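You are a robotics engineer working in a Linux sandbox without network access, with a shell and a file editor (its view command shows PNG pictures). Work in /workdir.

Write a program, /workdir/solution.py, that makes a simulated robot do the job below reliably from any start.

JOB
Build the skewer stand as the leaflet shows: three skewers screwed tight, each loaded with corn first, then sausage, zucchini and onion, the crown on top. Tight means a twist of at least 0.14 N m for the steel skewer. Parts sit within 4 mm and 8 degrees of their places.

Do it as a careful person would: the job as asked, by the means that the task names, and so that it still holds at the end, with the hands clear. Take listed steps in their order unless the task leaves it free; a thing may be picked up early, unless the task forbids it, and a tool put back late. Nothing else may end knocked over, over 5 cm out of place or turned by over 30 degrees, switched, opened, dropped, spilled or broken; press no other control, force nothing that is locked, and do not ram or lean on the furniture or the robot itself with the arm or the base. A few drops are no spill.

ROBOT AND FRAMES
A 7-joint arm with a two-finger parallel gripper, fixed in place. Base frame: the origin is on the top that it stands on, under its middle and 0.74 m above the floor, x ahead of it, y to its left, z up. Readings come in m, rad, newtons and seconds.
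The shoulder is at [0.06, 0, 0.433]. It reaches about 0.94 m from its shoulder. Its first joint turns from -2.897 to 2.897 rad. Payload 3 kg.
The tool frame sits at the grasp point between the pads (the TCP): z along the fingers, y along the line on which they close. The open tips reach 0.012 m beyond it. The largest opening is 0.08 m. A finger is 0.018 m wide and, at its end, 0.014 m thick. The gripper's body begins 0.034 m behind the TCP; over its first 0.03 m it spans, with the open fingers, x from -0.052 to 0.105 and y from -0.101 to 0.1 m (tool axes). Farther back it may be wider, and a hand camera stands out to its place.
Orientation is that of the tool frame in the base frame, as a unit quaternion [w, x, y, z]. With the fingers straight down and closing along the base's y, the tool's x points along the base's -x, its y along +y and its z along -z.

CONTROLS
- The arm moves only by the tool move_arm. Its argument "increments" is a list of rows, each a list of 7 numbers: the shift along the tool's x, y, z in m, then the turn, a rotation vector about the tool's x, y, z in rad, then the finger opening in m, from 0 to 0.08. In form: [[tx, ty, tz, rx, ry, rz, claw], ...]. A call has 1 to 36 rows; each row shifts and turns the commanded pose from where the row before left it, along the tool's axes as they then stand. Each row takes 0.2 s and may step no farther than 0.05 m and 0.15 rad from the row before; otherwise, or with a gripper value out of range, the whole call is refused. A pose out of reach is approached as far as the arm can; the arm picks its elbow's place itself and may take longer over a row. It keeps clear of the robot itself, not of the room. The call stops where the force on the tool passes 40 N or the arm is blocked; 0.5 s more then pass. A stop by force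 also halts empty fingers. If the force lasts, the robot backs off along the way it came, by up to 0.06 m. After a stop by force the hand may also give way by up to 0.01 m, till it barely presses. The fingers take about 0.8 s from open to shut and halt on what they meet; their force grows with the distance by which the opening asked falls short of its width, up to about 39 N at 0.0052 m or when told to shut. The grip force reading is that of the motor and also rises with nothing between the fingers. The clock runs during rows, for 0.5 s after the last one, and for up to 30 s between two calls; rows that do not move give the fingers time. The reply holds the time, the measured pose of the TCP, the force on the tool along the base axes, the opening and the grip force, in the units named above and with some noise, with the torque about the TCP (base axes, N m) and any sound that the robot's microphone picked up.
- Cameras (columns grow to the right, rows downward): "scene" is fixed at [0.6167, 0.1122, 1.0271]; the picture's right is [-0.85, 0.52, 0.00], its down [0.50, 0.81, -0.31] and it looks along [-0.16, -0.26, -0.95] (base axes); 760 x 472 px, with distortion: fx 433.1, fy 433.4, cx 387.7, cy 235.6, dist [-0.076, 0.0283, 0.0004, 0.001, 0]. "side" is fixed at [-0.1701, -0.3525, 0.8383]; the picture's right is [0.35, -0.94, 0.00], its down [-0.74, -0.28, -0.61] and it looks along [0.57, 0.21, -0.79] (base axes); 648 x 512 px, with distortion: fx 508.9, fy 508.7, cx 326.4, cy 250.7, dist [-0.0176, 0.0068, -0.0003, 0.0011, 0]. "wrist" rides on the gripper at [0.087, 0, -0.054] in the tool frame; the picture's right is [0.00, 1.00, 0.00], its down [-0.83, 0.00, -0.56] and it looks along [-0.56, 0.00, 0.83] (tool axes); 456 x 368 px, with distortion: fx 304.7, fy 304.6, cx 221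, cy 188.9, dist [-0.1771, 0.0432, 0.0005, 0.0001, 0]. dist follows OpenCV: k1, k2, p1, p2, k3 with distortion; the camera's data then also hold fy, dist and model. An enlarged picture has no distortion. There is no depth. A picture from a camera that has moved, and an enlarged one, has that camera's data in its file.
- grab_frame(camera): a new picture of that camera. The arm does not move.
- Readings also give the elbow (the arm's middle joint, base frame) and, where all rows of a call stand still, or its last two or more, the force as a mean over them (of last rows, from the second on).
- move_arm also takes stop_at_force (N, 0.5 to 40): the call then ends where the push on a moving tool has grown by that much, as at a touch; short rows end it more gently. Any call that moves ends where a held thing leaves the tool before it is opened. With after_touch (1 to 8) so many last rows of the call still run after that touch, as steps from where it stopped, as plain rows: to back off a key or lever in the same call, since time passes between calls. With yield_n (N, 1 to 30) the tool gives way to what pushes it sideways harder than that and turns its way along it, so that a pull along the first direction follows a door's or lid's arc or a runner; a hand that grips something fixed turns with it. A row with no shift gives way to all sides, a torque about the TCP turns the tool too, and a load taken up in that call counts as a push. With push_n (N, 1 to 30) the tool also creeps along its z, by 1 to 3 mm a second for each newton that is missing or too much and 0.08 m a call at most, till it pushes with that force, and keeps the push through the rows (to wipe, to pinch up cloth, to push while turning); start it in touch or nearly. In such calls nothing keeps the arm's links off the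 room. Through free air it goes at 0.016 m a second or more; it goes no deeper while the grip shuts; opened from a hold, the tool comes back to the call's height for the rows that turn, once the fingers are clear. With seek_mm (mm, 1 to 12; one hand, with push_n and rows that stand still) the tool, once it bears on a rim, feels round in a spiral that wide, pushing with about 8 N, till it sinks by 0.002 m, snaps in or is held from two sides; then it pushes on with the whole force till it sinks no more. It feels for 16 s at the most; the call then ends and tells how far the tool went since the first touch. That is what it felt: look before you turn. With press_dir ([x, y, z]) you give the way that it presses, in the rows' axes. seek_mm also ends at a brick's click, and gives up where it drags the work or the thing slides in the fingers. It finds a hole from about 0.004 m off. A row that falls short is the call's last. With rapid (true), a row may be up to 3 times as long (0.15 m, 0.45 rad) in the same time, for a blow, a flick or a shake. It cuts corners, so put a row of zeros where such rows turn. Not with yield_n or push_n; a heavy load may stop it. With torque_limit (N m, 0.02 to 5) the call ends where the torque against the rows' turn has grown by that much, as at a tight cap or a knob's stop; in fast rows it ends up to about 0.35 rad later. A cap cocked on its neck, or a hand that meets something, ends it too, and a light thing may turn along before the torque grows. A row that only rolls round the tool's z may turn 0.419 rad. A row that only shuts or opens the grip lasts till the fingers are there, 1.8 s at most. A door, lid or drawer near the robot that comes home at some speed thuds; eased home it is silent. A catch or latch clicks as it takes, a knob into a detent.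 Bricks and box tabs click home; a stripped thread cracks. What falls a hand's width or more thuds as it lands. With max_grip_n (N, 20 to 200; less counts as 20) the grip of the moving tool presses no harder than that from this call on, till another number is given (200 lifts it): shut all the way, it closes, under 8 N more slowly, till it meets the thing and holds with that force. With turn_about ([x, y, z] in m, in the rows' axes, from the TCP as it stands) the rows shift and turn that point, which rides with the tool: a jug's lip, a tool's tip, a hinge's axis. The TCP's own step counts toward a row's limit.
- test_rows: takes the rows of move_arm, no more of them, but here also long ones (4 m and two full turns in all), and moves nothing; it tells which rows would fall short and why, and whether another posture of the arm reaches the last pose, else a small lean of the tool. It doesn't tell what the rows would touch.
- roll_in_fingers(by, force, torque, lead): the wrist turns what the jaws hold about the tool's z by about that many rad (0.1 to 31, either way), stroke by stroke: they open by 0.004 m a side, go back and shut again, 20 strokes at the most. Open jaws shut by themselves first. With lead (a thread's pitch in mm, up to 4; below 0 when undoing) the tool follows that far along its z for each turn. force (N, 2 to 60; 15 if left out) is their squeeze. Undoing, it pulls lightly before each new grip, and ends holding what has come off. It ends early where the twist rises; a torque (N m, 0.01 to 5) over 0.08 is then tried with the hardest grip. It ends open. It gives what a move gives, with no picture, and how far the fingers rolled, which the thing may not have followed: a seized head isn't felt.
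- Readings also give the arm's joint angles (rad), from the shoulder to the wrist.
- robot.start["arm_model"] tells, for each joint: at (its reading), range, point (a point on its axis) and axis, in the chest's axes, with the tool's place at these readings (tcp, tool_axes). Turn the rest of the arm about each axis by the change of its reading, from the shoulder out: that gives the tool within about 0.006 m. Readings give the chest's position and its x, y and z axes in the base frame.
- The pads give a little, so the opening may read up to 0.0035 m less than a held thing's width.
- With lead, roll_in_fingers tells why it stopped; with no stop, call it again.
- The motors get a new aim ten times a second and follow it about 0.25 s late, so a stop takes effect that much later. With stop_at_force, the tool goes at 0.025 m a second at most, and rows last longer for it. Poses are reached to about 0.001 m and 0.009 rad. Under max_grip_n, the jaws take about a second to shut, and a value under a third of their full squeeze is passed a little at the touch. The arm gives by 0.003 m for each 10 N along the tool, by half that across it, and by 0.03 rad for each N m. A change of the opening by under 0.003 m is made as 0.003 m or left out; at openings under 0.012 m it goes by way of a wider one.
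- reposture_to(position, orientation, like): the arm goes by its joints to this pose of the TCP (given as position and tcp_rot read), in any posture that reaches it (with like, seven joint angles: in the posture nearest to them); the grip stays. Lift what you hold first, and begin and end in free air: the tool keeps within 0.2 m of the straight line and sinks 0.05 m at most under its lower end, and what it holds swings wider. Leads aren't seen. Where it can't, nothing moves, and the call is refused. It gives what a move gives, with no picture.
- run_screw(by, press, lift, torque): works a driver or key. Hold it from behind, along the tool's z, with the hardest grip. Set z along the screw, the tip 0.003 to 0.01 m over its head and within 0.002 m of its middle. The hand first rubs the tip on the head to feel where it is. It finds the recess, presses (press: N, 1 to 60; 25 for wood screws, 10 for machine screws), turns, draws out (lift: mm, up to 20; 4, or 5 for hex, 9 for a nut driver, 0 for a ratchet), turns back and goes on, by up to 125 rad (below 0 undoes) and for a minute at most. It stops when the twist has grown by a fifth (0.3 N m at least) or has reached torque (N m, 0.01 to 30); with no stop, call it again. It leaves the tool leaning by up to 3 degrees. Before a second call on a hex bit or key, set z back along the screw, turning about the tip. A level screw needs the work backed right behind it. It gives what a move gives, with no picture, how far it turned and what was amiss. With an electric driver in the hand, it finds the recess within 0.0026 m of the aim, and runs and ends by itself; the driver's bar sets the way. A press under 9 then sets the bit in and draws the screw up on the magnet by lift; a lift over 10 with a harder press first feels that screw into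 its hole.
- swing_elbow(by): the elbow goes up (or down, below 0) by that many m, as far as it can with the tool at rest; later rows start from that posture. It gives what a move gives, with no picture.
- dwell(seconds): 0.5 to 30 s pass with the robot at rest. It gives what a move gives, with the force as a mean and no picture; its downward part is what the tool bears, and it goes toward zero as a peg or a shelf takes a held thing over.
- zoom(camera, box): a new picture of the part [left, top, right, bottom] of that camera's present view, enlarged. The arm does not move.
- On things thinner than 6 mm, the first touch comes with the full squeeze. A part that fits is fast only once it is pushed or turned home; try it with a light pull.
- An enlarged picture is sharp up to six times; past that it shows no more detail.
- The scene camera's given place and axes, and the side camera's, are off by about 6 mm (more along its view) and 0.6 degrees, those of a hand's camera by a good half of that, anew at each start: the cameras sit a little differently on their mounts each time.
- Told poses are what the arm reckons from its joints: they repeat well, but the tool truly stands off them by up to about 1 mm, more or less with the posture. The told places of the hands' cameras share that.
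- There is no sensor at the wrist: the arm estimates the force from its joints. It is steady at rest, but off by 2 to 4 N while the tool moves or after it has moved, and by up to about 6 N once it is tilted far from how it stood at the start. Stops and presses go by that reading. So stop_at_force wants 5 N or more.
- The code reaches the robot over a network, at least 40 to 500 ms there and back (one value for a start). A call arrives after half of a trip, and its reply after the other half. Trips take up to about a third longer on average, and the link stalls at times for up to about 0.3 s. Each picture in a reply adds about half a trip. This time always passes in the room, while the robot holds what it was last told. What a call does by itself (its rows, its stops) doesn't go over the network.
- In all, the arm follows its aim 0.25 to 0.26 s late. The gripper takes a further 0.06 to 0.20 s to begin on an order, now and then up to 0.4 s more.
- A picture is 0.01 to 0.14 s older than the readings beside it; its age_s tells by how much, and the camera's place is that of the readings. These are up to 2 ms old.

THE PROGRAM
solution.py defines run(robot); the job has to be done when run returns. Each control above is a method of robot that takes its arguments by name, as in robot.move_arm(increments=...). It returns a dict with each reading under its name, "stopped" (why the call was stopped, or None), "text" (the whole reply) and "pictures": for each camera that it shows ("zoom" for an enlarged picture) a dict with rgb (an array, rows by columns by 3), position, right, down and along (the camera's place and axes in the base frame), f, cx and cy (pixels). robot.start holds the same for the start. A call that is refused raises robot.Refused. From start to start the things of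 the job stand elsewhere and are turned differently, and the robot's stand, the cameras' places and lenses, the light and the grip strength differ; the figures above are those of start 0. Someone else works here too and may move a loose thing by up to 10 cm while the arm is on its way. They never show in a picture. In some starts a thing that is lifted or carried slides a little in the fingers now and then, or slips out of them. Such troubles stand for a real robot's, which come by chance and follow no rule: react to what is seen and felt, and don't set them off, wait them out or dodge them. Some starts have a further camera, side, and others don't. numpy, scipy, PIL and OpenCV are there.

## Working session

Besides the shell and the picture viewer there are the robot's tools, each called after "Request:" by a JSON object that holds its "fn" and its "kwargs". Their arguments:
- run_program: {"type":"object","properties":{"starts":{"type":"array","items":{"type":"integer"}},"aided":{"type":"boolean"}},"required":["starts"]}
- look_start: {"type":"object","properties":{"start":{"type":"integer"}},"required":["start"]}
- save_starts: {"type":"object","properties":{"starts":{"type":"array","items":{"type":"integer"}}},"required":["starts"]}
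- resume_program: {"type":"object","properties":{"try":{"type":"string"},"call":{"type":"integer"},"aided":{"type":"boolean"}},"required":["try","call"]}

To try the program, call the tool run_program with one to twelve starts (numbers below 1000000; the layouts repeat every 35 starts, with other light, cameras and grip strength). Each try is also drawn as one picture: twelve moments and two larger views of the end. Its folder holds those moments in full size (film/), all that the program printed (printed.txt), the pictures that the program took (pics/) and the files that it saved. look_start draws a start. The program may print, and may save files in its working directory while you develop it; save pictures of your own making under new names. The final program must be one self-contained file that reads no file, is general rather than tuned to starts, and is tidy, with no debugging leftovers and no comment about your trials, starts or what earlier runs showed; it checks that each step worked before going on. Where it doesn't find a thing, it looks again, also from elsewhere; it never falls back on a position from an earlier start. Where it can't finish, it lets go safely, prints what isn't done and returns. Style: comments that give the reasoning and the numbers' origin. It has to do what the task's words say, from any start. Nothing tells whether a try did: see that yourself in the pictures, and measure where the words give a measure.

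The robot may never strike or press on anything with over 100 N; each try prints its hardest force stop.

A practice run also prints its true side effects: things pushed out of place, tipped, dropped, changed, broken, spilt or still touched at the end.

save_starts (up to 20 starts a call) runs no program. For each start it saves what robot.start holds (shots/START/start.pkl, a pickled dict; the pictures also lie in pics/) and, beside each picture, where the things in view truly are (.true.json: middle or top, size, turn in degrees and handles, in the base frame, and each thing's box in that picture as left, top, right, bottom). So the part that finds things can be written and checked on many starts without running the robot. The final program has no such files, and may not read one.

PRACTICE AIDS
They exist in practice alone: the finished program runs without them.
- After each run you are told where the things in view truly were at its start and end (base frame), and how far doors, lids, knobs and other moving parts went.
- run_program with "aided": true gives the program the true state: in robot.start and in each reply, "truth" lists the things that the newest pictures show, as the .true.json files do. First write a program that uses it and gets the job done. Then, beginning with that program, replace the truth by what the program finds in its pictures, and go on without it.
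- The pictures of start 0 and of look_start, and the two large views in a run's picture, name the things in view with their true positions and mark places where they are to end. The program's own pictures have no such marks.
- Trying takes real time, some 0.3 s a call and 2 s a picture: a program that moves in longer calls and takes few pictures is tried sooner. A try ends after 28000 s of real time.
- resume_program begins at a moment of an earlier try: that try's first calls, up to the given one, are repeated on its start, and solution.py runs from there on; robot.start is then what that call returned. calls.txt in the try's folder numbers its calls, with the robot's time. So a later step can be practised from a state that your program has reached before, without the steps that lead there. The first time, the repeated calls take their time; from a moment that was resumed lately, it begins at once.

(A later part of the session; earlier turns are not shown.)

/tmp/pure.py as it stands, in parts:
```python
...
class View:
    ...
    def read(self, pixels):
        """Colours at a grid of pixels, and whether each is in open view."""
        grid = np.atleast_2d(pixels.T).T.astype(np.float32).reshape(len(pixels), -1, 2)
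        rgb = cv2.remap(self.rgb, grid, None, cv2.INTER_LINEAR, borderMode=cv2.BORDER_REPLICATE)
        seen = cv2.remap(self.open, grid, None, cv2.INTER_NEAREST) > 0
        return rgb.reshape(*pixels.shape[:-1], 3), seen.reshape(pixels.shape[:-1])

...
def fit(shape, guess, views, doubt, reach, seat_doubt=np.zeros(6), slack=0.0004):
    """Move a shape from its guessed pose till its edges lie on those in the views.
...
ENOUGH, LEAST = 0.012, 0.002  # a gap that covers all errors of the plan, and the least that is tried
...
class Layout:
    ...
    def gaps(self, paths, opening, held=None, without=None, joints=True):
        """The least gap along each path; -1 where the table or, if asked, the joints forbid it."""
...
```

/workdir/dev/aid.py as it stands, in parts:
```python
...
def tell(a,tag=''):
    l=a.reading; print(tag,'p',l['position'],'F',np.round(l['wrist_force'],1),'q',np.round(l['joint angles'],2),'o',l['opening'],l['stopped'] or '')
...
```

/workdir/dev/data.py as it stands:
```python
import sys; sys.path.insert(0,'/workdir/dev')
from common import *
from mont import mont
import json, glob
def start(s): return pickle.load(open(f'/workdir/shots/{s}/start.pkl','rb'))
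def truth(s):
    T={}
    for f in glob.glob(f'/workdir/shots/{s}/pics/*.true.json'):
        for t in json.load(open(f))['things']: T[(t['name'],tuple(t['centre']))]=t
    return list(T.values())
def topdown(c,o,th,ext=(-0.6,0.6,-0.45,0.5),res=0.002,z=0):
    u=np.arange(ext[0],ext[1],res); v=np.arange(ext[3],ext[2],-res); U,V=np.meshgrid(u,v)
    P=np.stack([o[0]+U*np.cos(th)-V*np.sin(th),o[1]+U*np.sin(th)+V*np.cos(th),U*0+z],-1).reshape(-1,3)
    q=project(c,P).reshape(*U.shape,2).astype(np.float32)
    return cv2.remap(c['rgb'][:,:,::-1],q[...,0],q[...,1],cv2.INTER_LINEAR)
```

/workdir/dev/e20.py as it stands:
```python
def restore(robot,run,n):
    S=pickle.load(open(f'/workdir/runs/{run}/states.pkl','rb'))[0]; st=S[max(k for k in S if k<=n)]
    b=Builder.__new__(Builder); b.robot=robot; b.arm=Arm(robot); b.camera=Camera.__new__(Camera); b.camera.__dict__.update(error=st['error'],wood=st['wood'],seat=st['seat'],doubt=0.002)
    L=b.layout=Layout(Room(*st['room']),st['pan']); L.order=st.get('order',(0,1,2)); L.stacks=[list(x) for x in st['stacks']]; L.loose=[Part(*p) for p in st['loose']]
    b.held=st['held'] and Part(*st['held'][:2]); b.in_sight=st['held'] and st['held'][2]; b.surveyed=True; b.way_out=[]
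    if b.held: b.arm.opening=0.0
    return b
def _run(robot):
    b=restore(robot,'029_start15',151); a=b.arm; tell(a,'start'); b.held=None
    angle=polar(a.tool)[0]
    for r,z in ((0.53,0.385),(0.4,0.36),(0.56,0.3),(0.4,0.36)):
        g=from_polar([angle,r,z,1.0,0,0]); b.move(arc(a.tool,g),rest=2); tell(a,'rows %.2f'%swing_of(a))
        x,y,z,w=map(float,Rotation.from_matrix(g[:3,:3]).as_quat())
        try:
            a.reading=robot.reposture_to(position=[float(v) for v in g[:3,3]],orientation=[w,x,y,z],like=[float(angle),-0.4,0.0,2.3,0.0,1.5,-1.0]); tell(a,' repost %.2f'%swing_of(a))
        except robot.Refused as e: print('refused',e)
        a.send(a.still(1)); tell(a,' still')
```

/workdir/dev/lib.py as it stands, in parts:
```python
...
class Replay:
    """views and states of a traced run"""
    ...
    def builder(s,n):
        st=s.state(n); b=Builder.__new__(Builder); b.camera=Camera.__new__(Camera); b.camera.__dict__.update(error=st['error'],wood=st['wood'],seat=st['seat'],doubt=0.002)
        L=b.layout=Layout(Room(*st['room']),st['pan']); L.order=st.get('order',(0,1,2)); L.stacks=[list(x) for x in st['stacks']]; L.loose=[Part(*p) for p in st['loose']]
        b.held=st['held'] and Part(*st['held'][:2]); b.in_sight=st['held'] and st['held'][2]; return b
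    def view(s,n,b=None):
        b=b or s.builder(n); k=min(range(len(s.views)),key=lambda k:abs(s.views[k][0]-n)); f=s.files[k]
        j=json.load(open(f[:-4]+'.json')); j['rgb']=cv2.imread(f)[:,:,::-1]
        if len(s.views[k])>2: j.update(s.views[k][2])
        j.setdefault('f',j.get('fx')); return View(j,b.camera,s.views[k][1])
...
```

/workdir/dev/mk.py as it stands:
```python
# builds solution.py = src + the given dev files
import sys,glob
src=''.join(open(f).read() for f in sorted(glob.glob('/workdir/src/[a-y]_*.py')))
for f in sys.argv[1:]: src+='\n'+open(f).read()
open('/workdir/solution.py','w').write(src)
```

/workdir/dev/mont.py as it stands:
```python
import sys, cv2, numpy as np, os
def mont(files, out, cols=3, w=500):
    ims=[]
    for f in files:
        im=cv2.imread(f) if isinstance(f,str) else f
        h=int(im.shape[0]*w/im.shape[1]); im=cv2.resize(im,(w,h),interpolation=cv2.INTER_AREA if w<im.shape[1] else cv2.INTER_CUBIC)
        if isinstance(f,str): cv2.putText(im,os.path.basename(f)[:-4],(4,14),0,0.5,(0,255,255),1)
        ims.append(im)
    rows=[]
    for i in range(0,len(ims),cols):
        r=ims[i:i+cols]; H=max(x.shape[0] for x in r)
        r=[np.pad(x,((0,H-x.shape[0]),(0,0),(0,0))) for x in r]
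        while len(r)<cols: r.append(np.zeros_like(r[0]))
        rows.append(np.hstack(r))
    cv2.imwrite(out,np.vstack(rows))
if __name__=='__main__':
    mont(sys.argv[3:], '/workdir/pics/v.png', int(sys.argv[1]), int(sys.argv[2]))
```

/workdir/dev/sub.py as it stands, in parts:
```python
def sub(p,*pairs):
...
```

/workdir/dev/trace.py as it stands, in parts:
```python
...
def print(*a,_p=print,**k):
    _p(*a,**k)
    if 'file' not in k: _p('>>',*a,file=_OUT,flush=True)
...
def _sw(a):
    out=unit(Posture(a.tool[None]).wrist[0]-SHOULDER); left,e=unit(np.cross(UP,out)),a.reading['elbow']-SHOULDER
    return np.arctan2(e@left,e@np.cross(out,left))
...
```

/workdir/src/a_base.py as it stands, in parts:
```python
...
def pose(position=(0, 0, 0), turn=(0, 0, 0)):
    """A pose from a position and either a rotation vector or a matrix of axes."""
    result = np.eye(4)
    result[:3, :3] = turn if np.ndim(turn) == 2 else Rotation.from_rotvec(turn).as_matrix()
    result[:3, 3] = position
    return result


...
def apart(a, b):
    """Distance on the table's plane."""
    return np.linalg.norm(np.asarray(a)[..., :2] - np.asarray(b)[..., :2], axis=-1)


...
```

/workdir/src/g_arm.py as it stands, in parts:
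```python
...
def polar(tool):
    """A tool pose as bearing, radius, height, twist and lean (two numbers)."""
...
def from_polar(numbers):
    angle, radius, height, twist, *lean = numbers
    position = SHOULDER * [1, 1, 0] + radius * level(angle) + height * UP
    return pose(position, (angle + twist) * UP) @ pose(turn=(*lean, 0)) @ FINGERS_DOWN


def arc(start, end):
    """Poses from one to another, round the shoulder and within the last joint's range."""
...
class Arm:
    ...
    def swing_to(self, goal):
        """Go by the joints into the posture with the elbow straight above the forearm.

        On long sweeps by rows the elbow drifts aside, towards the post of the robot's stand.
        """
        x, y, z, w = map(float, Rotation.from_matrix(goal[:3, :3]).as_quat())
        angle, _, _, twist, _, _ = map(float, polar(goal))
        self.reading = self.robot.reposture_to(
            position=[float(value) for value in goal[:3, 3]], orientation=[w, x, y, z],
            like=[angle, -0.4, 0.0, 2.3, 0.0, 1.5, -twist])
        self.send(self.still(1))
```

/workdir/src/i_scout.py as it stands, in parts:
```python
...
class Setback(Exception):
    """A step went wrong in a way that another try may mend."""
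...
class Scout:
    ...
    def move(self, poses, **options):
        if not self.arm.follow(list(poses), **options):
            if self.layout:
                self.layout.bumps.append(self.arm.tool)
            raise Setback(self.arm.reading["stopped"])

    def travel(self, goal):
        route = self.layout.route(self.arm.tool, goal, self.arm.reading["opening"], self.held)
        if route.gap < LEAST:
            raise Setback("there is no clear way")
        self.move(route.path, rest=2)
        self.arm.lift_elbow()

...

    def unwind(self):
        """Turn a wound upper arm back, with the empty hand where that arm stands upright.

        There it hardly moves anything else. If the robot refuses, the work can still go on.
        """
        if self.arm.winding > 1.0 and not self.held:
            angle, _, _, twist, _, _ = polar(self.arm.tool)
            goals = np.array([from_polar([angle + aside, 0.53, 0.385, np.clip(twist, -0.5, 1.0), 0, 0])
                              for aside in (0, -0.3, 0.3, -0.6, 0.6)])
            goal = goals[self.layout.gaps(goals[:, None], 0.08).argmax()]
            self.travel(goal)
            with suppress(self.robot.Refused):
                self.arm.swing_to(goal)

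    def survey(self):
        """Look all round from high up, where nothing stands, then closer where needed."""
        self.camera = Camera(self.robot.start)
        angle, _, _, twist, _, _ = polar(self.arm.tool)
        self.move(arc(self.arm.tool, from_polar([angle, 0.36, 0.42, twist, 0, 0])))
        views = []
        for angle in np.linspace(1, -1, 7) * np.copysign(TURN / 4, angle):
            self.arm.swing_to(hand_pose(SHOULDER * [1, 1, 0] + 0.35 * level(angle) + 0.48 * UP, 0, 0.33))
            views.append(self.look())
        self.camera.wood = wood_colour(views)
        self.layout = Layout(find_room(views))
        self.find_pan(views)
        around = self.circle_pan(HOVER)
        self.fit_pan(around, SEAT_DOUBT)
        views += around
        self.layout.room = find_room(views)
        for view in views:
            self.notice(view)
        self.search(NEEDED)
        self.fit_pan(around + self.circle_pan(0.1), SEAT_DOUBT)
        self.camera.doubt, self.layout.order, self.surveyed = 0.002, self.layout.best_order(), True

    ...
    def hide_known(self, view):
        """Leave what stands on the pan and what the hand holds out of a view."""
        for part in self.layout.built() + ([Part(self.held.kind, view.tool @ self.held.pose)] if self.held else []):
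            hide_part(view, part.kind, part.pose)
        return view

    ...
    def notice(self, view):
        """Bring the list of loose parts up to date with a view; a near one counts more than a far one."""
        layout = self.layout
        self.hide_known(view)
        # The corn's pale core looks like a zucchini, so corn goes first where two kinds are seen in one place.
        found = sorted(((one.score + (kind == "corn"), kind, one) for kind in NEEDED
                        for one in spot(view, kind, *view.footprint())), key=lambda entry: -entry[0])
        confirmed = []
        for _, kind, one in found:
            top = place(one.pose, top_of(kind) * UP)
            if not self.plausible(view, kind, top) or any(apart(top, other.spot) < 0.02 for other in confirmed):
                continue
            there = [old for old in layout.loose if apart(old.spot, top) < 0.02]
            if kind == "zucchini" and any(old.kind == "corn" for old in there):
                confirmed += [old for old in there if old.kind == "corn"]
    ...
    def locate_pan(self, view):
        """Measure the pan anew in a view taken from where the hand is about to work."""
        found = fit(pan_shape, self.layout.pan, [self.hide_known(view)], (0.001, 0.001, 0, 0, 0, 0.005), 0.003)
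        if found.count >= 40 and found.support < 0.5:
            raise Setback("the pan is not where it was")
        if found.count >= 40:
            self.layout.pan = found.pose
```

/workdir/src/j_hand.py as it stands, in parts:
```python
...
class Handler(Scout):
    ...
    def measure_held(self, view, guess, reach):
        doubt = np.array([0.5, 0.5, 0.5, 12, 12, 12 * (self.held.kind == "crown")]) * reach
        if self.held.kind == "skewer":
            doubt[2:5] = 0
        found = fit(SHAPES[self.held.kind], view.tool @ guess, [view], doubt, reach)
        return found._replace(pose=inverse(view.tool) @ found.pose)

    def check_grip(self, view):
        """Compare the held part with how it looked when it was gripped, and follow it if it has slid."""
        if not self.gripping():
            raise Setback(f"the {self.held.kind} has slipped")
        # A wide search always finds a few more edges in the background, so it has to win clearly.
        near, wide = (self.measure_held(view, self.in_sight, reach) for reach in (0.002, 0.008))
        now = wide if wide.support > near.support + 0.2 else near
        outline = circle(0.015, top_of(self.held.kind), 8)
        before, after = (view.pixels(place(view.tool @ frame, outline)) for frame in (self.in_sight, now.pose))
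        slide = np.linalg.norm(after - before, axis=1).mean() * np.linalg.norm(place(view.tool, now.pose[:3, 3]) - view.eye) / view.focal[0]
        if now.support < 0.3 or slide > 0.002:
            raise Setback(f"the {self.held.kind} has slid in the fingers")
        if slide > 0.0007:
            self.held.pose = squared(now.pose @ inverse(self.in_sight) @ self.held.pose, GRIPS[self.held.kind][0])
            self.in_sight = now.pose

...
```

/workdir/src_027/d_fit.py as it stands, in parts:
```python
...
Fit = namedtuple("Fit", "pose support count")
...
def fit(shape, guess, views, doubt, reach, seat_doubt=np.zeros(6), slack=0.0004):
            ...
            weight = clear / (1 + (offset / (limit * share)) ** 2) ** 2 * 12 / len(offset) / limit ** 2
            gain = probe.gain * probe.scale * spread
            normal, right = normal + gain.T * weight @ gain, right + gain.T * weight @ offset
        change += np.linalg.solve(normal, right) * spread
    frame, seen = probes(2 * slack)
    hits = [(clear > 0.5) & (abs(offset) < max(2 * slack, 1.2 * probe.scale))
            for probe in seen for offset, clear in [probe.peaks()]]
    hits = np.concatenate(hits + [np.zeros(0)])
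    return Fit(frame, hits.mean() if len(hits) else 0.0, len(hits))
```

Request:
{"fn": "resume_program", "kwargs": {"try": "029_start15", "call": 145}}

```text
start 15: the program ran to its end; ended at 314 s after 1 calls; force stops 0; side effects: sk rod1 is still touched; picture: runs/031_start15/film.png
truly, at the start (base frame, m): skewer pan middle [0.349, -0.094, 0.013], turned -134.0 degrees; corn wheel middle [0.583, -0.057, 0.023], turned -138.0 degrees; sausage slice middle [0.37, 0.116, 0.019], turned -148.0 degrees; zucchini slice middle [0.8, -0.018, 0.011], turned 23.0 degrees; onion slice middle [0.675, 0.138, 0.012], turned -149.0 degrees; corn wheel middle [0.327, 0.255, 0.014], turned -4.0 degrees; sausage slice middle [0.52, -0.014, 0.022], turned 96.0 degrees; zucchini slice middle [0.532, -0.111, 0.02], turned -25.0 degrees; onion slice middle [0.48, -0.163, 0.012], turned -133.0 degrees; corn wheel middle [0.524, 0.172, 0.023], turned -6.0 degrees; sausage slice middle [0.276, 0.036, 0.013], turned 50.0 degrees; zucchini slice middle [0.574, 0.246, 0.011], turned 26.0 degrees; onion slice middle [0.728, -0.103, 0.012], turned 165.0 degrees; skewer crown middle [0.158, -0.248, 0.017], turned -129.0 degrees; steel skewer middle [0.389, -0.239, 0.078], turned -153.0 degrees; steel skewer middle [0.298, -0.33, 0.078], turned -157.0 degrees
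truly, at the end (base frame, m): skewer pan middle [0.346, -0.086, 0.013], turned -139.0 degrees; corn wheel middle [0.583, -0.057, 0.023], turned -138.0 degrees; sausage slice middle [0.37, 0.116, 0.019], turned -148.0 degrees; zucchini slice middle [0.8, -0.018, 0.011], turned 23.0 degrees; onion slice middle [0.675, 0.138, 0.012], turned -149.0 degrees; corn wheel middle [0.327, 0.255, 0.014], turned -4.0 degrees; sausage slice middle [0.52, -0.014, 0.022], turned 96.0 degrees; zucchini slice middle [0.532, -0.111, 0.02], turned -25.0 degrees; onion slice middle [0.48, -0.163, 0.012], turned -133.0 degrees; corn wheel middle [0.524, 0.172, 0.023], turned -6.0 degrees; sausage slice middle [0.276, 0.036, 0.013], turned 50.0 degrees; zucchini slice middle [0.574, 0.246, 0.011], turned 26.0 degrees; onion slice middle [0.728, -0.103, 0.012], turned 165.0 degrees; skewer crown middle [0.158, -0.248, 0.017], turned -129.0 degrees; steel skewer middle [0.312, -0.103, 0.092], turned -119.0 degrees; steel skewer middle [0.552, -0.197, 0.327], turned -135.0 degrees
start p [0.4318, -0.1494, 0.3606] F [ 1.3  2.5 -3. ] q [ 2.33  0.38 -2.71  2.63  0.21  0.87 -3.28] o 0.0056 
Traceback (most recent call last):
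  File "solution.py", line 1948, in run
    try: _run(spy)
         ~~~~^^^^^
  File "solution.py", line 1995, in _run
    g=from_polar([angle,r,z,1.0,0,0]); b.move(arc(a.tool,g),rest=2); tell(a,'rows %.2f'%swing_of(a))
                                                                                        ^^^^^^^^
NameError: name 'swing_of' is not defined
```

```bash
cd /workdir && sed -i 's/swing_of(a)/_sw(a)/g' dev/e20.py && python3 dev/mk.py dev/trace.py dev/aid.py dev/e20.py
```

```text
(no output)
```

Request:
{"fn": "resume_program", "kwargs": {"try": "029_start15", "call": 145}}

```text
start 15: the program ran to its end; ended at 326 s after 12 calls; force stops 0; side effects: sk rod1 is still touched; picture: runs/032_start15/film.png
truly, at the start (base frame, m): skewer pan middle [0.349, -0.094, 0.013], turned -134.0 degrees; corn wheel middle [0.583, -0.057, 0.023], turned -138.0 degrees; sausage slice middle [0.37, 0.116, 0.019], turned -148.0 degrees; zucchini slice middle [0.8, -0.018, 0.011], turned 23.0 degrees; onion slice middle [0.675, 0.138, 0.012], turned -149.0 degrees; corn wheel middle [0.327, 0.255, 0.014], turned -4.0 degrees; sausage slice middle [0.52, -0.014, 0.022], turned 96.0 degrees; zucchini slice middle [0.532, -0.111, 0.02], turned -25.0 degrees; onion slice middle [0.48, -0.163, 0.012], turned -133.0 degrees; corn wheel middle [0.524, 0.172, 0.023], turned -6.0 degrees; sausage slice middle [0.276, 0.036, 0.013], turned 50.0 degrees; zucchini slice middle [0.574, 0.246, 0.011], turned 26.0 degrees; onion slice middle [0.728, -0.103, 0.012], turned 165.0 degrees; skewer crown middle [0.158, -0.248, 0.017], turned -129.0 degrees; steel skewer middle [0.389, -0.239, 0.078], turned -153.0 degrees; steel skewer middle [0.298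, -0.33, 0.078], turned -157.0 degrees
truly, at the end (base frame, m): skewer pan middle [0.346, -0.086, 0.013], turned -139.0 degrees; corn wheel middle [0.583, -0.057, 0.023], turned -138.0 degrees; sausage slice middle [0.37, 0.116, 0.019], turned -148.0 degrees; zucchini slice middle [0.8, -0.018, 0.011], turned 23.0 degrees; onion slice middle [0.675, 0.138, 0.012], turned -149.0 degrees; corn wheel middle [0.327, 0.255, 0.014], turned -4.0 degrees; sausage slice middle [0.52, -0.014, 0.022], turned 96.0 degrees; zucchini slice middle [0.532, -0.111, 0.02], turned -25.0 degrees; onion slice middle [0.48, -0.163, 0.012], turned -133.0 degrees; corn wheel middle [0.524, 0.172, 0.023], turned -6.0 degrees; sausage slice middle [0.276, 0.036, 0.013], turned 50.0 degrees; zucchini slice middle [0.574, 0.246, 0.011], turned 26.0 degrees; onion slice middle [0.728, -0.103, 0.012], turned 165.0 degrees; skewer crown middle [0.158, -0.248, 0.017], turned -129.0 degrees; steel skewer middle [0.312, -0.103, 0.092], turned -119.0 degrees; steel skewer middle [0.432, -0.15, 0.302], turned -135.0 degrees
start p [0.4318, -0.1494, 0.3606] F [ 1.3  2.5 -3. ] q [ 2.33  0.38 -2.71  2.63  0.21  0.87 -3.28] o 0.0056 
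rows 0.01 p [0.5519, -0.1965, 0.3846] F [ 0.6  1.8 -1. ] q [ 1.6   0.   -1.98  2.2   0.01  0.95 -1.  ] o 0.0056 
 repost 0.00 p [0.5516, -0.1971, 0.3849] F [ 0.6  1.6 -0.4] q [ 1.6   0.   -1.98  2.2   0.01  0.95 -1.01] o 0.0056 
 still p [0.5516, -0.1971, 0.3849] F [ 0.6  1.8 -0.5] q [ 1.6   0.   -1.98  2.2   0.01  0.95 -1.01] o 0.0056 
rows 0.43 p [0.4315, -0.1489, 0.3601] F [ 1.3  1.2 -2.3] q [ 1.88  0.54 -2.26  2.62  0.51  0.95 -1.38] o 0.0056 
refused it found no way there; nothing moved
 still p [0.4316, -0.149, 0.3599] F [ 1.1  1.3 -2.3] q [ 1.88  0.54 -2.26  2.62  0.51  0.95 -1.38] o 0.0056 
rows -0.37 p [0.5793, -0.2088, 0.3] F [ 1.1  2.3 -0.7] q [ 1.77 -0.39 -2.12  2.15 -0.45  0.84 -0.7 ] o 0.0056 
refused it found no way there; nothing moved
 still p [0.5793, -0.2087, 0.3001] F [ 1.   2.2 -0.7] q [ 1.77 -0.39 -2.12  2.14 -0.45  0.84 -0.7 ] o 0.0056 
rows 0.46 p [0.4319, -0.1489, 0.36] F [ 2.2  0.6 -2.3] q [ 1.83  0.56 -2.22  2.61  0.55  0.96 -1.42] o 0.0056 
refused it found no way there; nothing moved
 still p [0.4319, -0.1489, 0.3599] F [ 2.3  0.5 -2.1] q [ 1.83  0.56 -2.22  2.62  0.55  0.96 -1.42] o 0.0056
```

```bash
cd /workdir && python3 - <<'E'
s=open('dev/e20.py').read()
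s=s[:s.index('def _run')]+'''def _run(robot):
    b=restore(robot,'029_start15',151); a=b.arm; tell(a,'start'); b.held=None
    angle=polar(a.tool)[0]
    g=from_polar([angle,0.53,0.385,1.0,0,0]); b.move(arc(a.tool,g),rest=2); tell(a,'rows %.2f'%_sw(a))
    for r,z in ((0.4,0.36),(0.46,0.37)):
        g=from_polar([angle,r,z,1.0,0,0])
        try:
            a.swing_to(g); tell(a,' repost %.2f'%_sw(a))
        except robot.Refused as e: print('refused',e)
'''
open('dev/e20.py','w').write(s)
E
python3 dev/mk.py dev/trace.py dev/aid.py dev/e20.py
```

```text
(no output)
```

Request:
{"fn": "resume_program", "kwargs": {"try": "029_start15", "call": 145}}

```text
start 15: the program ran to its end; ended at 314 s after 3 calls; force stops 0; side effects: sk rod1 is still touched; picture: runs/033_start15/film.png
truly, at the start (base frame, m): skewer pan middle [0.349, -0.094, 0.013], turned -134.0 degrees; corn wheel middle [0.583, -0.057, 0.023], turned -138.0 degrees; sausage slice middle [0.37, 0.116, 0.019], turned -148.0 degrees; zucchini slice middle [0.8, -0.018, 0.011], turned 23.0 degrees; onion slice middle [0.675, 0.138, 0.012], turned -149.0 degrees; corn wheel middle [0.327, 0.255, 0.014], turned -4.0 degrees; sausage slice middle [0.52, -0.014, 0.022], turned 96.0 degrees; zucchini slice middle [0.532, -0.111, 0.02], turned -25.0 degrees; onion slice middle [0.48, -0.163, 0.012], turned -133.0 degrees; corn wheel middle [0.524, 0.172, 0.023], turned -6.0 degrees; sausage slice middle [0.276, 0.036, 0.013], turned 50.0 degrees; zucchini slice middle [0.574, 0.246, 0.011], turned 26.0 degrees; onion slice middle [0.728, -0.103, 0.012], turned 165.0 degrees; skewer crown middle [0.158, -0.248, 0.017], turned -129.0 degrees; steel skewer middle [0.389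, -0.239, 0.078], turned -153.0 degrees; steel skewer middle [0.298, -0.33, 0.078], turned -157.0 degrees
truly, at the end (base frame, m): skewer pan middle [0.346, -0.086, 0.013], turned -139.0 degrees; corn wheel middle [0.583, -0.057, 0.023], turned -138.0 degrees; sausage slice middle [0.37, 0.116, 0.019], turned -148.0 degrees; zucchini slice middle [0.8, -0.018, 0.011], turned 23.0 degrees; onion slice middle [0.675, 0.138, 0.012], turned -149.0 degrees; corn wheel middle [0.327, 0.255, 0.014], turned -4.0 degrees; sausage slice middle [0.52, -0.014, 0.022], turned 96.0 degrees; zucchini slice middle [0.532, -0.111, 0.02], turned -25.0 degrees; onion slice middle [0.48, -0.163, 0.012], turned -133.0 degrees; corn wheel middle [0.524, 0.172, 0.023], turned -6.0 degrees; sausage slice middle [0.276, 0.036, 0.013], turned 50.0 degrees; zucchini slice middle [0.574, 0.246, 0.011], turned 26.0 degrees; onion slice middle [0.728, -0.103, 0.012], turned 165.0 degrees; skewer crown middle [0.158, -0.248, 0.017], turned -129.0 degrees; steel skewer middle [0.312, -0.103, 0.092], turned -119.0 degrees; steel skewer middle [0.552, -0.197, 0.327], turned -135.0 degrees
start p [0.4318, -0.1494, 0.3606] F [ 1.3  2.5 -3. ] q [ 2.33  0.38 -2.71  2.63  0.21  0.87 -3.28] o 0.0056 
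rows 0.01 p [0.5519, -0.1965, 0.3846] F [ 0.6  1.8 -1. ] q [ 1.6   0.   -1.98  2.2   0.01  0.95 -1.  ] o 0.0056 
refused it found no way there; nothing moved
refused it found no way there; nothing moved
```

```bash
cd /workdir && grep -h -A1 "reposture from" runs/02[3-9]_*/trace.txt | grep -v "^--" | cut -c1-120 | grep "reposture\|refus\|no way" | grep -v " 2\.[2-4][0-9]  0\.[34]" | head -50; python3 - <<'E'
s=open('/workdir/dev/e20.py').read()
s=s[:s.index('def _run')]+'''def _run(robot):
    b=restore(robot,'029_start15',151); a=b.arm; tell(a,'start'); b.held=None
    angle=polar(a.tool)[0]
    g=from_polar([angle,0.53,0.385,1.0,0,0]); b.move(arc(a.tool,g),rest=2); tell(a,'rows %.2f'%_sw(a))
    for r,z,like in ((0.5,0.385,[angle,-0.1,0,2.25,0,1.0,-1.0]),(0.53,0.36,[angle,0.05,0,2.25,0,1.0,-1.0]),(0.53,0.385,[angle,0.0,0,2.2,0,0.95,-1.0]),(0.46,0.37,[angle+1,-0.2,-1,2.4,0,1.0,-1.0]),(0.46,0.37,[angle,-0.2,0,2.4,0,1.0,-1.0])):
        g=from_polar([angle,r,z,1.0,0,0])
        x,y,z,w=map(float,Rotation.from_matrix(g[:3,:3]).as_quat())
        try:
            a.reading=robot.reposture_to(position=[float(v) for v in g[:3,3]],orientation=[w,x,y,z],like=[float(v) for v in like]); tell(a,' repost %.2f'%_sw(a))
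        except robot.Refused as e: print('refused',e)
'''
open('/workdir/dev/e20.py','w').write(s)
E
python3 dev/mk.py dev/trace.py dev/aid.py dev/e20.py
```

```text
57/106   reposture from [-0.75 -0.52  0.86  2.62  0.49  0.94  0.62]
59/115   reposture from [ 0.18 -0.54 -0.89  2.62 -0.51  0.95  1.39]
57/86   reposture from [ 0.14 -0.55 -0.91  2.61 -0.52  0.96  1.4 ]
84/164   reposture from [ 0.36 -0.79 -1.12  2.58 -0.79  1.12 -2.23]
220/478   reposture from [ 0.51 -0.83 -1.14  2.57 -0.82  1.15 -2.22]
385/702   reposture from [ 0.02 -0.5  -0.83  2.62 -0.46  0.94  0.01]
461/839   reposture from [ 1.47  0.61 -2.17  2.61  0.61  1.    0.88]
586/1016   reposture from [-2.81  0.63  2.14  2.61 -0.63  1.01 -0.78]
91/250   reposture from [ 0.14 -0.52  0.84  2.62  0.48  0.94 -2.25]
180/434   reposture from [ 1.19 -0.79 -1.12  2.58 -0.79  1.13 -1.87]
250/590   reposture from [ 1.41 -0.9  -1.17  2.57 -0.88  1.2  -2.15]
57/86   reposture from [-0.72 -0.51  0.84  2.62  0.46  0.94  0.65]
342/748   reposture from [-0.71 -0.56  0.91  2.61  0.53  0.96 -2.96]
57/102   reposture from [ 0.07 -0.54 -0.87  2.62 -0.5   0.94  1.38]
59/102   reposture from [ 0.19 -0.54 -0.9   2.61 -0.52  0.96  1.39]
288/637   reposture from [ 0.06 -0.5  -0.8   2.63 -0.44  0.92  0.13]
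314/685   reposture from [-2.74  0.82  2.01  2.58 -0.81  1.14 -1.73]
489/1022   reposture from [-2.64  0.74  2.05  2.59 -0.74  1.09 -1.75]
567/1148   reposture from [-0.14 -0.49 -0.79  2.62 -0.44  0.92  0.44]
84/188   reposture from [ 0.18 -0.87 -1.15  2.58 -0.86  1.18 -2.29]
223/541   reposture from [ 0.32 -0.79 -1.13  2.58 -0.79  1.13 -2.4 ]
289/655   reposture from [-0.13 -0.53 -0.88  2.62 -0.5   0.95 -0.16]
328/728   reposture from [-0.01 -0.51 -0.84  2.62 -0.47  0.94  1.68]
407/861   reposture from [ 1.12  0.8  -2.01  2.58  0.8   1.14  0.71]
470/973   reposture from [ 1.31  0.6  -2.17  2.6   0.58  0.99  0.86]
57/89   reposture from [-0.76 -0.74  1.09  2.59  0.75  1.09  0.43]
314/707   reposture from [-0.77 -0.63  0.99  2.61  0.62  1.01 -2.99]
335/748   reposture from [-1.53  0.76  2.04  2.59 -0.76  1.1  -2.74]
398/851   reposture from [-1.43  0.92  1.97  2.57 -0.89  1.22 -2.65]
467/962   reposture from [-0.36 -0.51  0.83  2.62  0.47  0.93 -0.55]
509/1034   reposture from [-2.06  0.51  2.3   2.62 -0.47  0.94 -2.03]
541/1092   reposture from [ 1.32  0.72 -2.06  2.59  0.72  1.07  0.2 ]
575/1151   reposture from [-0.32 -0.72  1.08  2.59  0.73  1.07 -0.82]
647/1270   reposture from [-0.11 -0.55  0.9   2.62  0.52  0.96 -0.66]
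56/86   reposture from [-0.79 -0.38 -0.39  2.64 -0.19  0.87  1.14]
140/262   reposture from [-0.43 -0.37  0.35  2.64  0.17  0.87  0.32]
176/380   reposture from [-0.64 -0.42 -0.59  2.63 -0.29  0.88 -2.76]
366/720   reposture from [-0.66 -0.42 -0.6   2.63 -0.3   0.88 -0.6 ]
727/1268   reposture from [-1.18 -0.39 -0.48  2.64 -0.22  0.87 -1.49]
309/628   reposture from [-0.45 -0.42 -0.62  2.63 -0.31  0.89 -0.3 ]
>> Try 2 to screw on skewer 2 failed: it found no way there; nothing moved
>> Try 3 to screw on skewer 2 failed: it found no way there; nothing moved
>> Try 4 to screw on skewer 2 failed: it found no way there; nothing moved
>> Try 5 to screw on skewer 2 failed: it found no way there; nothing moved
>> Try 6 to screw on skewer 2 failed: it found no way there; nothing moved
>> Try 7 to screw on skewer 2 failed: it found no way there; nothing moved
>> Try 8 to screw on skewer 2 failed: it found no way there; nothing moved
60/92   reposture from [ 0.01 -0.38  0.35  2.64  0.17  0.87  0.86]
84/168   reposture from [-0.68 -0.4  -0.55  2.63 -0.27  0.88 -2.69]
138/301   reposture from [-0.9  -0.36 -0.27  2.63 -0.12  0.86 -2.98]
```

Request:
{"fn": "resume_program", "kwargs": {"try": "029_start15", "call": 145}}

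```text
start 15: the program ran to its end; ended at 323 s after 6 calls; force stops 0; side effects: sk rod1 is still touched; picture: runs/034_start15/film.png
truly, at the start (base frame, m): skewer pan middle [0.349, -0.094, 0.013], turned -134.0 degrees; corn wheel middle [0.583, -0.057, 0.023], turned -138.0 degrees; sausage slice middle [0.37, 0.116, 0.019], turned -148.0 degrees; zucchini slice middle [0.8, -0.018, 0.011], turned 23.0 degrees; onion slice middle [0.675, 0.138, 0.012], turned -149.0 degrees; corn wheel middle [0.327, 0.255, 0.014], turned -4.0 degrees; sausage slice middle [0.52, -0.014, 0.022], turned 96.0 degrees; zucchini slice middle [0.532, -0.111, 0.02], turned -25.0 degrees; onion slice middle [0.48, -0.163, 0.012], turned -133.0 degrees; corn wheel middle [0.524, 0.172, 0.023], turned -6.0 degrees; sausage slice middle [0.276, 0.036, 0.013], turned 50.0 degrees; zucchini slice middle [0.574, 0.246, 0.011], turned 26.0 degrees; onion slice middle [0.728, -0.103, 0.012], turned 165.0 degrees; skewer crown middle [0.158, -0.248, 0.017], turned -129.0 degrees; steel skewer middle [0.389, -0.239, 0.078], turned -153.0 degrees; steel skewer middle [0.298, -0.33, 0.078], turned -157.0 degrees
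truly, at the end (base frame, m): skewer pan middle [0.346, -0.086, 0.013], turned -139.0 degrees; corn wheel middle [0.583, -0.057, 0.023], turned -138.0 degrees; sausage slice middle [0.37, 0.116, 0.019], turned -148.0 degrees; zucchini slice middle [0.8, -0.018, 0.011], turned 23.0 degrees; onion slice middle [0.675, 0.138, 0.012], turned -149.0 degrees; corn wheel middle [0.327, 0.255, 0.014], turned -4.0 degrees; sausage slice middle [0.52, -0.014, 0.022], turned 96.0 degrees; zucchini slice middle [0.532, -0.111, 0.02], turned -25.0 degrees; onion slice middle [0.48, -0.163, 0.012], turned -133.0 degrees; corn wheel middle [0.524, 0.172, 0.023], turned -6.0 degrees; sausage slice middle [0.276, 0.036, 0.013], turned 50.0 degrees; zucchini slice middle [0.574, 0.246, 0.011], turned 26.0 degrees; onion slice middle [0.728, -0.103, 0.012], turned 165.0 degrees; skewer crown middle [0.158, -0.248, 0.017], turned -129.0 degrees; steel skewer middle [0.312, -0.103, 0.092], turned -119.0 degrees; steel skewer middle [0.487, -0.172, 0.312], turned -135.0 degrees
start p [0.4318, -0.1494, 0.3606] F [ 1.3  2.5 -3. ] q [ 2.33  0.38 -2.71  2.63  0.21  0.87 -3.28] o 0.0056 
rows 0.01 p [0.5519, -0.1965, 0.3846] F [ 0.6  1.8 -1. ] q [ 1.6   0.   -1.98  2.2   0.01  0.95 -1.  ] o 0.0056 
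refused it found no way there; nothing moved
 repost 0.00 p [0.5515, -0.197, 0.36] F [ 1.8 -0.4 -1.1] q [-0.3   0.03 -0.08  2.22  0.    0.89 -1.  ] o 0.0056 
 repost -0.00 p [0.5521, -0.1977, 0.3852] F [ 0.8  1.1 -0.8] q [-0.3   0.   -0.09  2.19 -0.    0.95 -1.  ] o 0.0056 
 repost -0.20 p [0.4868, -0.1719, 0.3697] F [ 1.5  2.3 -0.9] q [ 0.42 -0.26 -0.78  2.44 -0.23  0.9  -0.83] o 0.0056 
 repost -0.01 p [0.4868, -0.1718, 0.3697] F [1.2 2.4 0.1] q [-0.31 -0.18 -0.07  2.45 -0.02  0.87 -0.99] o 0.0056
```

```bash
cd /workdir/dev && python3 - <<'E'
from sub import sub
sub('src/i_scout.py',('    def unwind(self):','    def survey'),'''    def unwind(self):
        """Turn a wound upper arm back, high up and with the hand empty.

        Where the robot finds no way to, it does farther out, where that arm stands upright.
        """
        angle, _, _, twist, _, _ = polar(self.arm.tool)
        for radius in (0.4, 0.53):
            goal = from_polar([angle, radius, 0.36, np.clip(twist, -0.5, 1.0), 0, 0])
            if self.arm.winding > 1.0 and self.layout.gaps(goal[None, None], 0.08)[0] > ENOUGH:
                self.travel(goal)
                with suppress(self.robot.Refused):
                    self.arm.swing_to(goal)

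''')
sub('src/g_arm.py','''        angle, _, _, twist, _, _ = map(float, polar(goal))''','''        angle, radius, _, twist, _, _ = map(float, polar(goal))
        lean = 3 * (radius - 0.52)  # the upper arm's, by the arm's model''','like=[angle, -0.4, 0.0, 2.3, 0.0, 1.5, -twist]','like=[angle, lean, 0.0, 2.3, 0.0, 1.2, -twist]')
s=open('e20.py').read()
s=s[:s.index('def _run')]+'''def _run(robot):
    b=restore(robot,'029_start15',151); a=b.arm; tell(a,'start'); b.held=None
    b.unwind(); tell(a,'end')
'''
open('e20.py','w').write(s)
E
cd ..; python3 dev/mk.py dev/trace.py dev/aid.py dev/e20.py
```

```text
(no output)
```

Request:
{"fn": "resume_program", "kwargs": {"try": "029_start15", "call": 145}}

```text
start 15: the program ran to its end; ended at 320 s after 5 calls; force stops 0; side effects: sk rod1 is still touched; picture: runs/035_start15/film.png
truly, at the start (base frame, m): skewer pan middle [0.349, -0.094, 0.013], turned -134.0 degrees; corn wheel middle [0.583, -0.057, 0.023], turned -138.0 degrees; sausage slice middle [0.37, 0.116, 0.019], turned -148.0 degrees; zucchini slice middle [0.8, -0.018, 0.011], turned 23.0 degrees; onion slice middle [0.675, 0.138, 0.012], turned -149.0 degrees; corn wheel middle [0.327, 0.255, 0.014], turned -4.0 degrees; sausage slice middle [0.52, -0.014, 0.022], turned 96.0 degrees; zucchini slice middle [0.532, -0.111, 0.02], turned -25.0 degrees; onion slice middle [0.48, -0.163, 0.012], turned -133.0 degrees; corn wheel middle [0.524, 0.172, 0.023], turned -6.0 degrees; sausage slice middle [0.276, 0.036, 0.013], turned 50.0 degrees; zucchini slice middle [0.574, 0.246, 0.011], turned 26.0 degrees; onion slice middle [0.728, -0.103, 0.012], turned 165.0 degrees; skewer crown middle [0.158, -0.248, 0.017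], turned -129.0 degrees; steel skewer middle [0.389, -0.239, 0.078], turned -153.0 degrees; steel skewer middle [0.298, -0.33, 0.078], turned -157.0 degrees
truly, at the end (base frame, m): skewer pan middle [0.346, -0.086, 0.013], turned -139.0 degrees; corn wheel middle [0.583, -0.057, 0.023], turned -138.0 degrees; sausage slice middle [0.37, 0.116, 0.019], turned -148.0 degrees; zucchini slice middle [0.8, -0.018, 0.011], turned 23.0 degrees; onion slice middle [0.675, 0.138, 0.012], turned -149.0 degrees; corn wheel middle [0.327, 0.255, 0.014], turned -4.0 degrees; sausage slice middle [0.52, -0.014, 0.022], turned 96.0 degrees; zucchini slice middle [0.532, -0.111, 0.02], turned -25.0 degrees; onion slice middle [0.48, -0.163, 0.012], turned -133.0 degrees; corn wheel middle [0.524, 0.172, 0.023], turned -6.0 degrees; sausage slice middle [0.276, 0.036, 0.013], turned 50.0 degrees; zucchini slice middle [0.574, 0.246, 0.011], turned 26.0 degrees; onion slice middle [0.728, -0.103, 0.012], turned 165.0 degrees; skewer crown middle [0.158, -0.248, 0.017], turned -129.0 degrees; steel skewer middle [0.312, -0.103, 0.092], turned -119.0 degrees; steel skewer middle [0.551, -0.198, 0.302], turned -135.0 degrees
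start p [0.4318, -0.1494, 0.3606] F [ 1.3  2.5 -3. ] q [ 2.33  0.38 -2.71  2.63  0.21  0.87 -3.28] o 0.0056 
end p [0.5516, -0.1975, 0.36] F [ 1.7  2.5 -0.9] q [-0.28  0.03 -0.1   2.22  0.    0.89 -1.  ] o 0.0056
```

```bash
cd /workdir/dev && cat > t64.py <<'E'
from lib import *
import re
for run in sorted(glob.glob('/workdir/runs/029_*')):
    run=run.split('/')[-1]; R=Replay(run); T=open(R.dir+'/trace.txt').read(); out=[]
    for m in re.finditer(r'(\d+)/\d+   held',T):
        n=int(m.group(1)); b=R.builder(n)
        if not b.held: continue
        v=b.hide_known(R.view(n,b)); P=b.layout.pan
        a=fit(pan_shape,P,[v],(0.001,0.001,0,0,0,0.005),0.003); w=fit(pan_shape,P,[v],(0.003,0.003,0,0,0,0.03),0.01)
        out.append((n,a.count,a.support,w.support,apart(w.pose[:3,3],P[:3,3])*1e3))
    o=np.array(out); print(run,'min near %.2f'%o[:,2].min(),'counts',np.sort(o[:,1])[:4])
    for r in o:
        if r[3]-r[2]>0.06 or r[2]<0.7: print('   %d n%d near %.2f wide %.2f d %.1f'%tuple(r))
E
OMP_NUM_THREADS=1 python3 t64.py
```

```text
029_start1 min near 0.00 counts [0. 0. 0. 0.]
   123 n108 near 0.24 wide 0.81 d 6.6
   219 n93 near 0.24 wide 0.92 d 6.9
   548 n0 near 0.00 wide 0.00 d 0.0
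   575 n0 near 0.00 wide 0.00 d 0.0
   602 n0 near 0.00 wide 0.00 d 0.0
   629 n0 near 0.00 wide 0.00 d 0.0
   656 n0 near 0.00 wide 0.00 d 0.0
   683 n0 near 0.00 wide 0.00 d 0.0
   710 n0 near 0.00 wide 0.00 d 0.0
   743 n0 near 0.00 wide 0.00 d 0.0
029_start12 min near 0.20 counts [61. 62. 62. 62.]
   237 n111 near 0.20 wide 0.97 d 6.6
   348 n66 near 0.94 wide 1.00 d 0.2
029_start13 min near 0.16 counts [39. 53. 69. 76.]
   128 n107 near 0.16 wide 0.93 d 7.1
   426 n99 near 0.91 wide 1.00 d 0.7
029_start14 min near 0.18 counts [39. 43. 61. 63.]
   132 n111 near 0.18 wide 0.99 d 5.8
   212 n124 near 0.43 wide 0.96 d 6.0
   334 n75 near 0.80 wide 0.93 d 0.9
   377 n109 near 0.90 wide 0.99 d 0.6
   465 n104 near 0.92 wide 0.99 d 0.5
   534 n104 near 0.89 wide 1.00 d 1.1
029_start15 min near 0.26 counts [ 90. 120.]
   135 n120 near 0.26 wide 0.86 d 6.9
029_start5 min near 0.26 counts [53. 58. 61. 75.]
   197 n119 near 0.44 wide 0.93 d 5.4
   281 n77 near 0.26 wide 1.00 d 6.6
029_start6 min near 0.74 counts [66. 68. 70. 70.]
   127 n94 near 0.74 wide 0.85 d 3.0
   182 n114 near 0.74 wide 0.93 d 1.7
029_start9 min near 0.23 counts [44. 52. 65. 66.]
   132 n104 near 0.23 wide 0.79 d 5.0
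   216 n115 near 0.64 wide 0.91 d 5.6
   222 n114 near 0.65 wide 0.98 d 4.8
   229 n115 near 0.62 wide 0.93 d 5.2
   234 n113 near 0.65 wide 0.95 d 5.3
   241 n114 near 0.60 wide 0.95 d 5.4
   246 n113 near 0.58 wide 0.91 d 5.2
   253 n113 near 0.62 wide 0.94 d 5.3
   258 n114 near 0.62 wide 0.96 d 5.2
   265 n115 near 0.62 wide 0.98 d 5.8
   272 n113 near 0.63 wide 0.93 d 4.9
   276 n114 near 0.67 wide 0.94 d 5.5
   280 n113 near 0.65 wide 0.95 d 5.6
   287 n121 near 0.62 wide 0.96 d 5.1
   291 n112 near 0.62 wide 0.95 d 5.5
   295 n114 near 0.61 wide 0.96 d 5.1
   302 n117 near 0.64 wide 0.97 d 5.5
   309 n117 near 0.59 wide 0.97 d 5.5
```

```bash
cd /workdir/dev && python3 - <<'E'
from sub import sub
sub('src/d_fit.py','''    return Fit(frame, hits.mean() if len(hits) else 0.0, len(hits))
''','''    return Fit(frame, hits.mean() if len(hits) else 0.0, len(hits))


def likelier(near, wide):
    """A wide search always finds a few more edges in the background, so it has to win clearly."""
    return wide if wide.support > near.support + 0.2 else near
''')
sub('src/j_hand.py',('        # A wide search always','        outline = circle'),'''        now = likelier(*(self.measure_held(view, self.in_sight, reach) for reach in (0.002, 0.008)))
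''')
sub('src/i_scout.py',('        found = fit(pan_shape, self.layout.pan, [self.hide_known(view)]','        if found.count >= 40 and'),'''        self.hide_known(view)
        found = likelier(*(fit(pan_shape, self.layout.pan, [view], (doubt, doubt, 0, 0, 0, turn), 3 * doubt)
                           for doubt, turn in ((0.001, 0.005), (0.003, 0.03))))
''','found.support < 0.5:\n            raise Setback("the pan is not','found.support < 0.6:\n            raise Setback("the pan is not')
E
cd ..; cp -r src src_035; python3 dev/mk.py dev/trace.py
```

```text
(no output)
```

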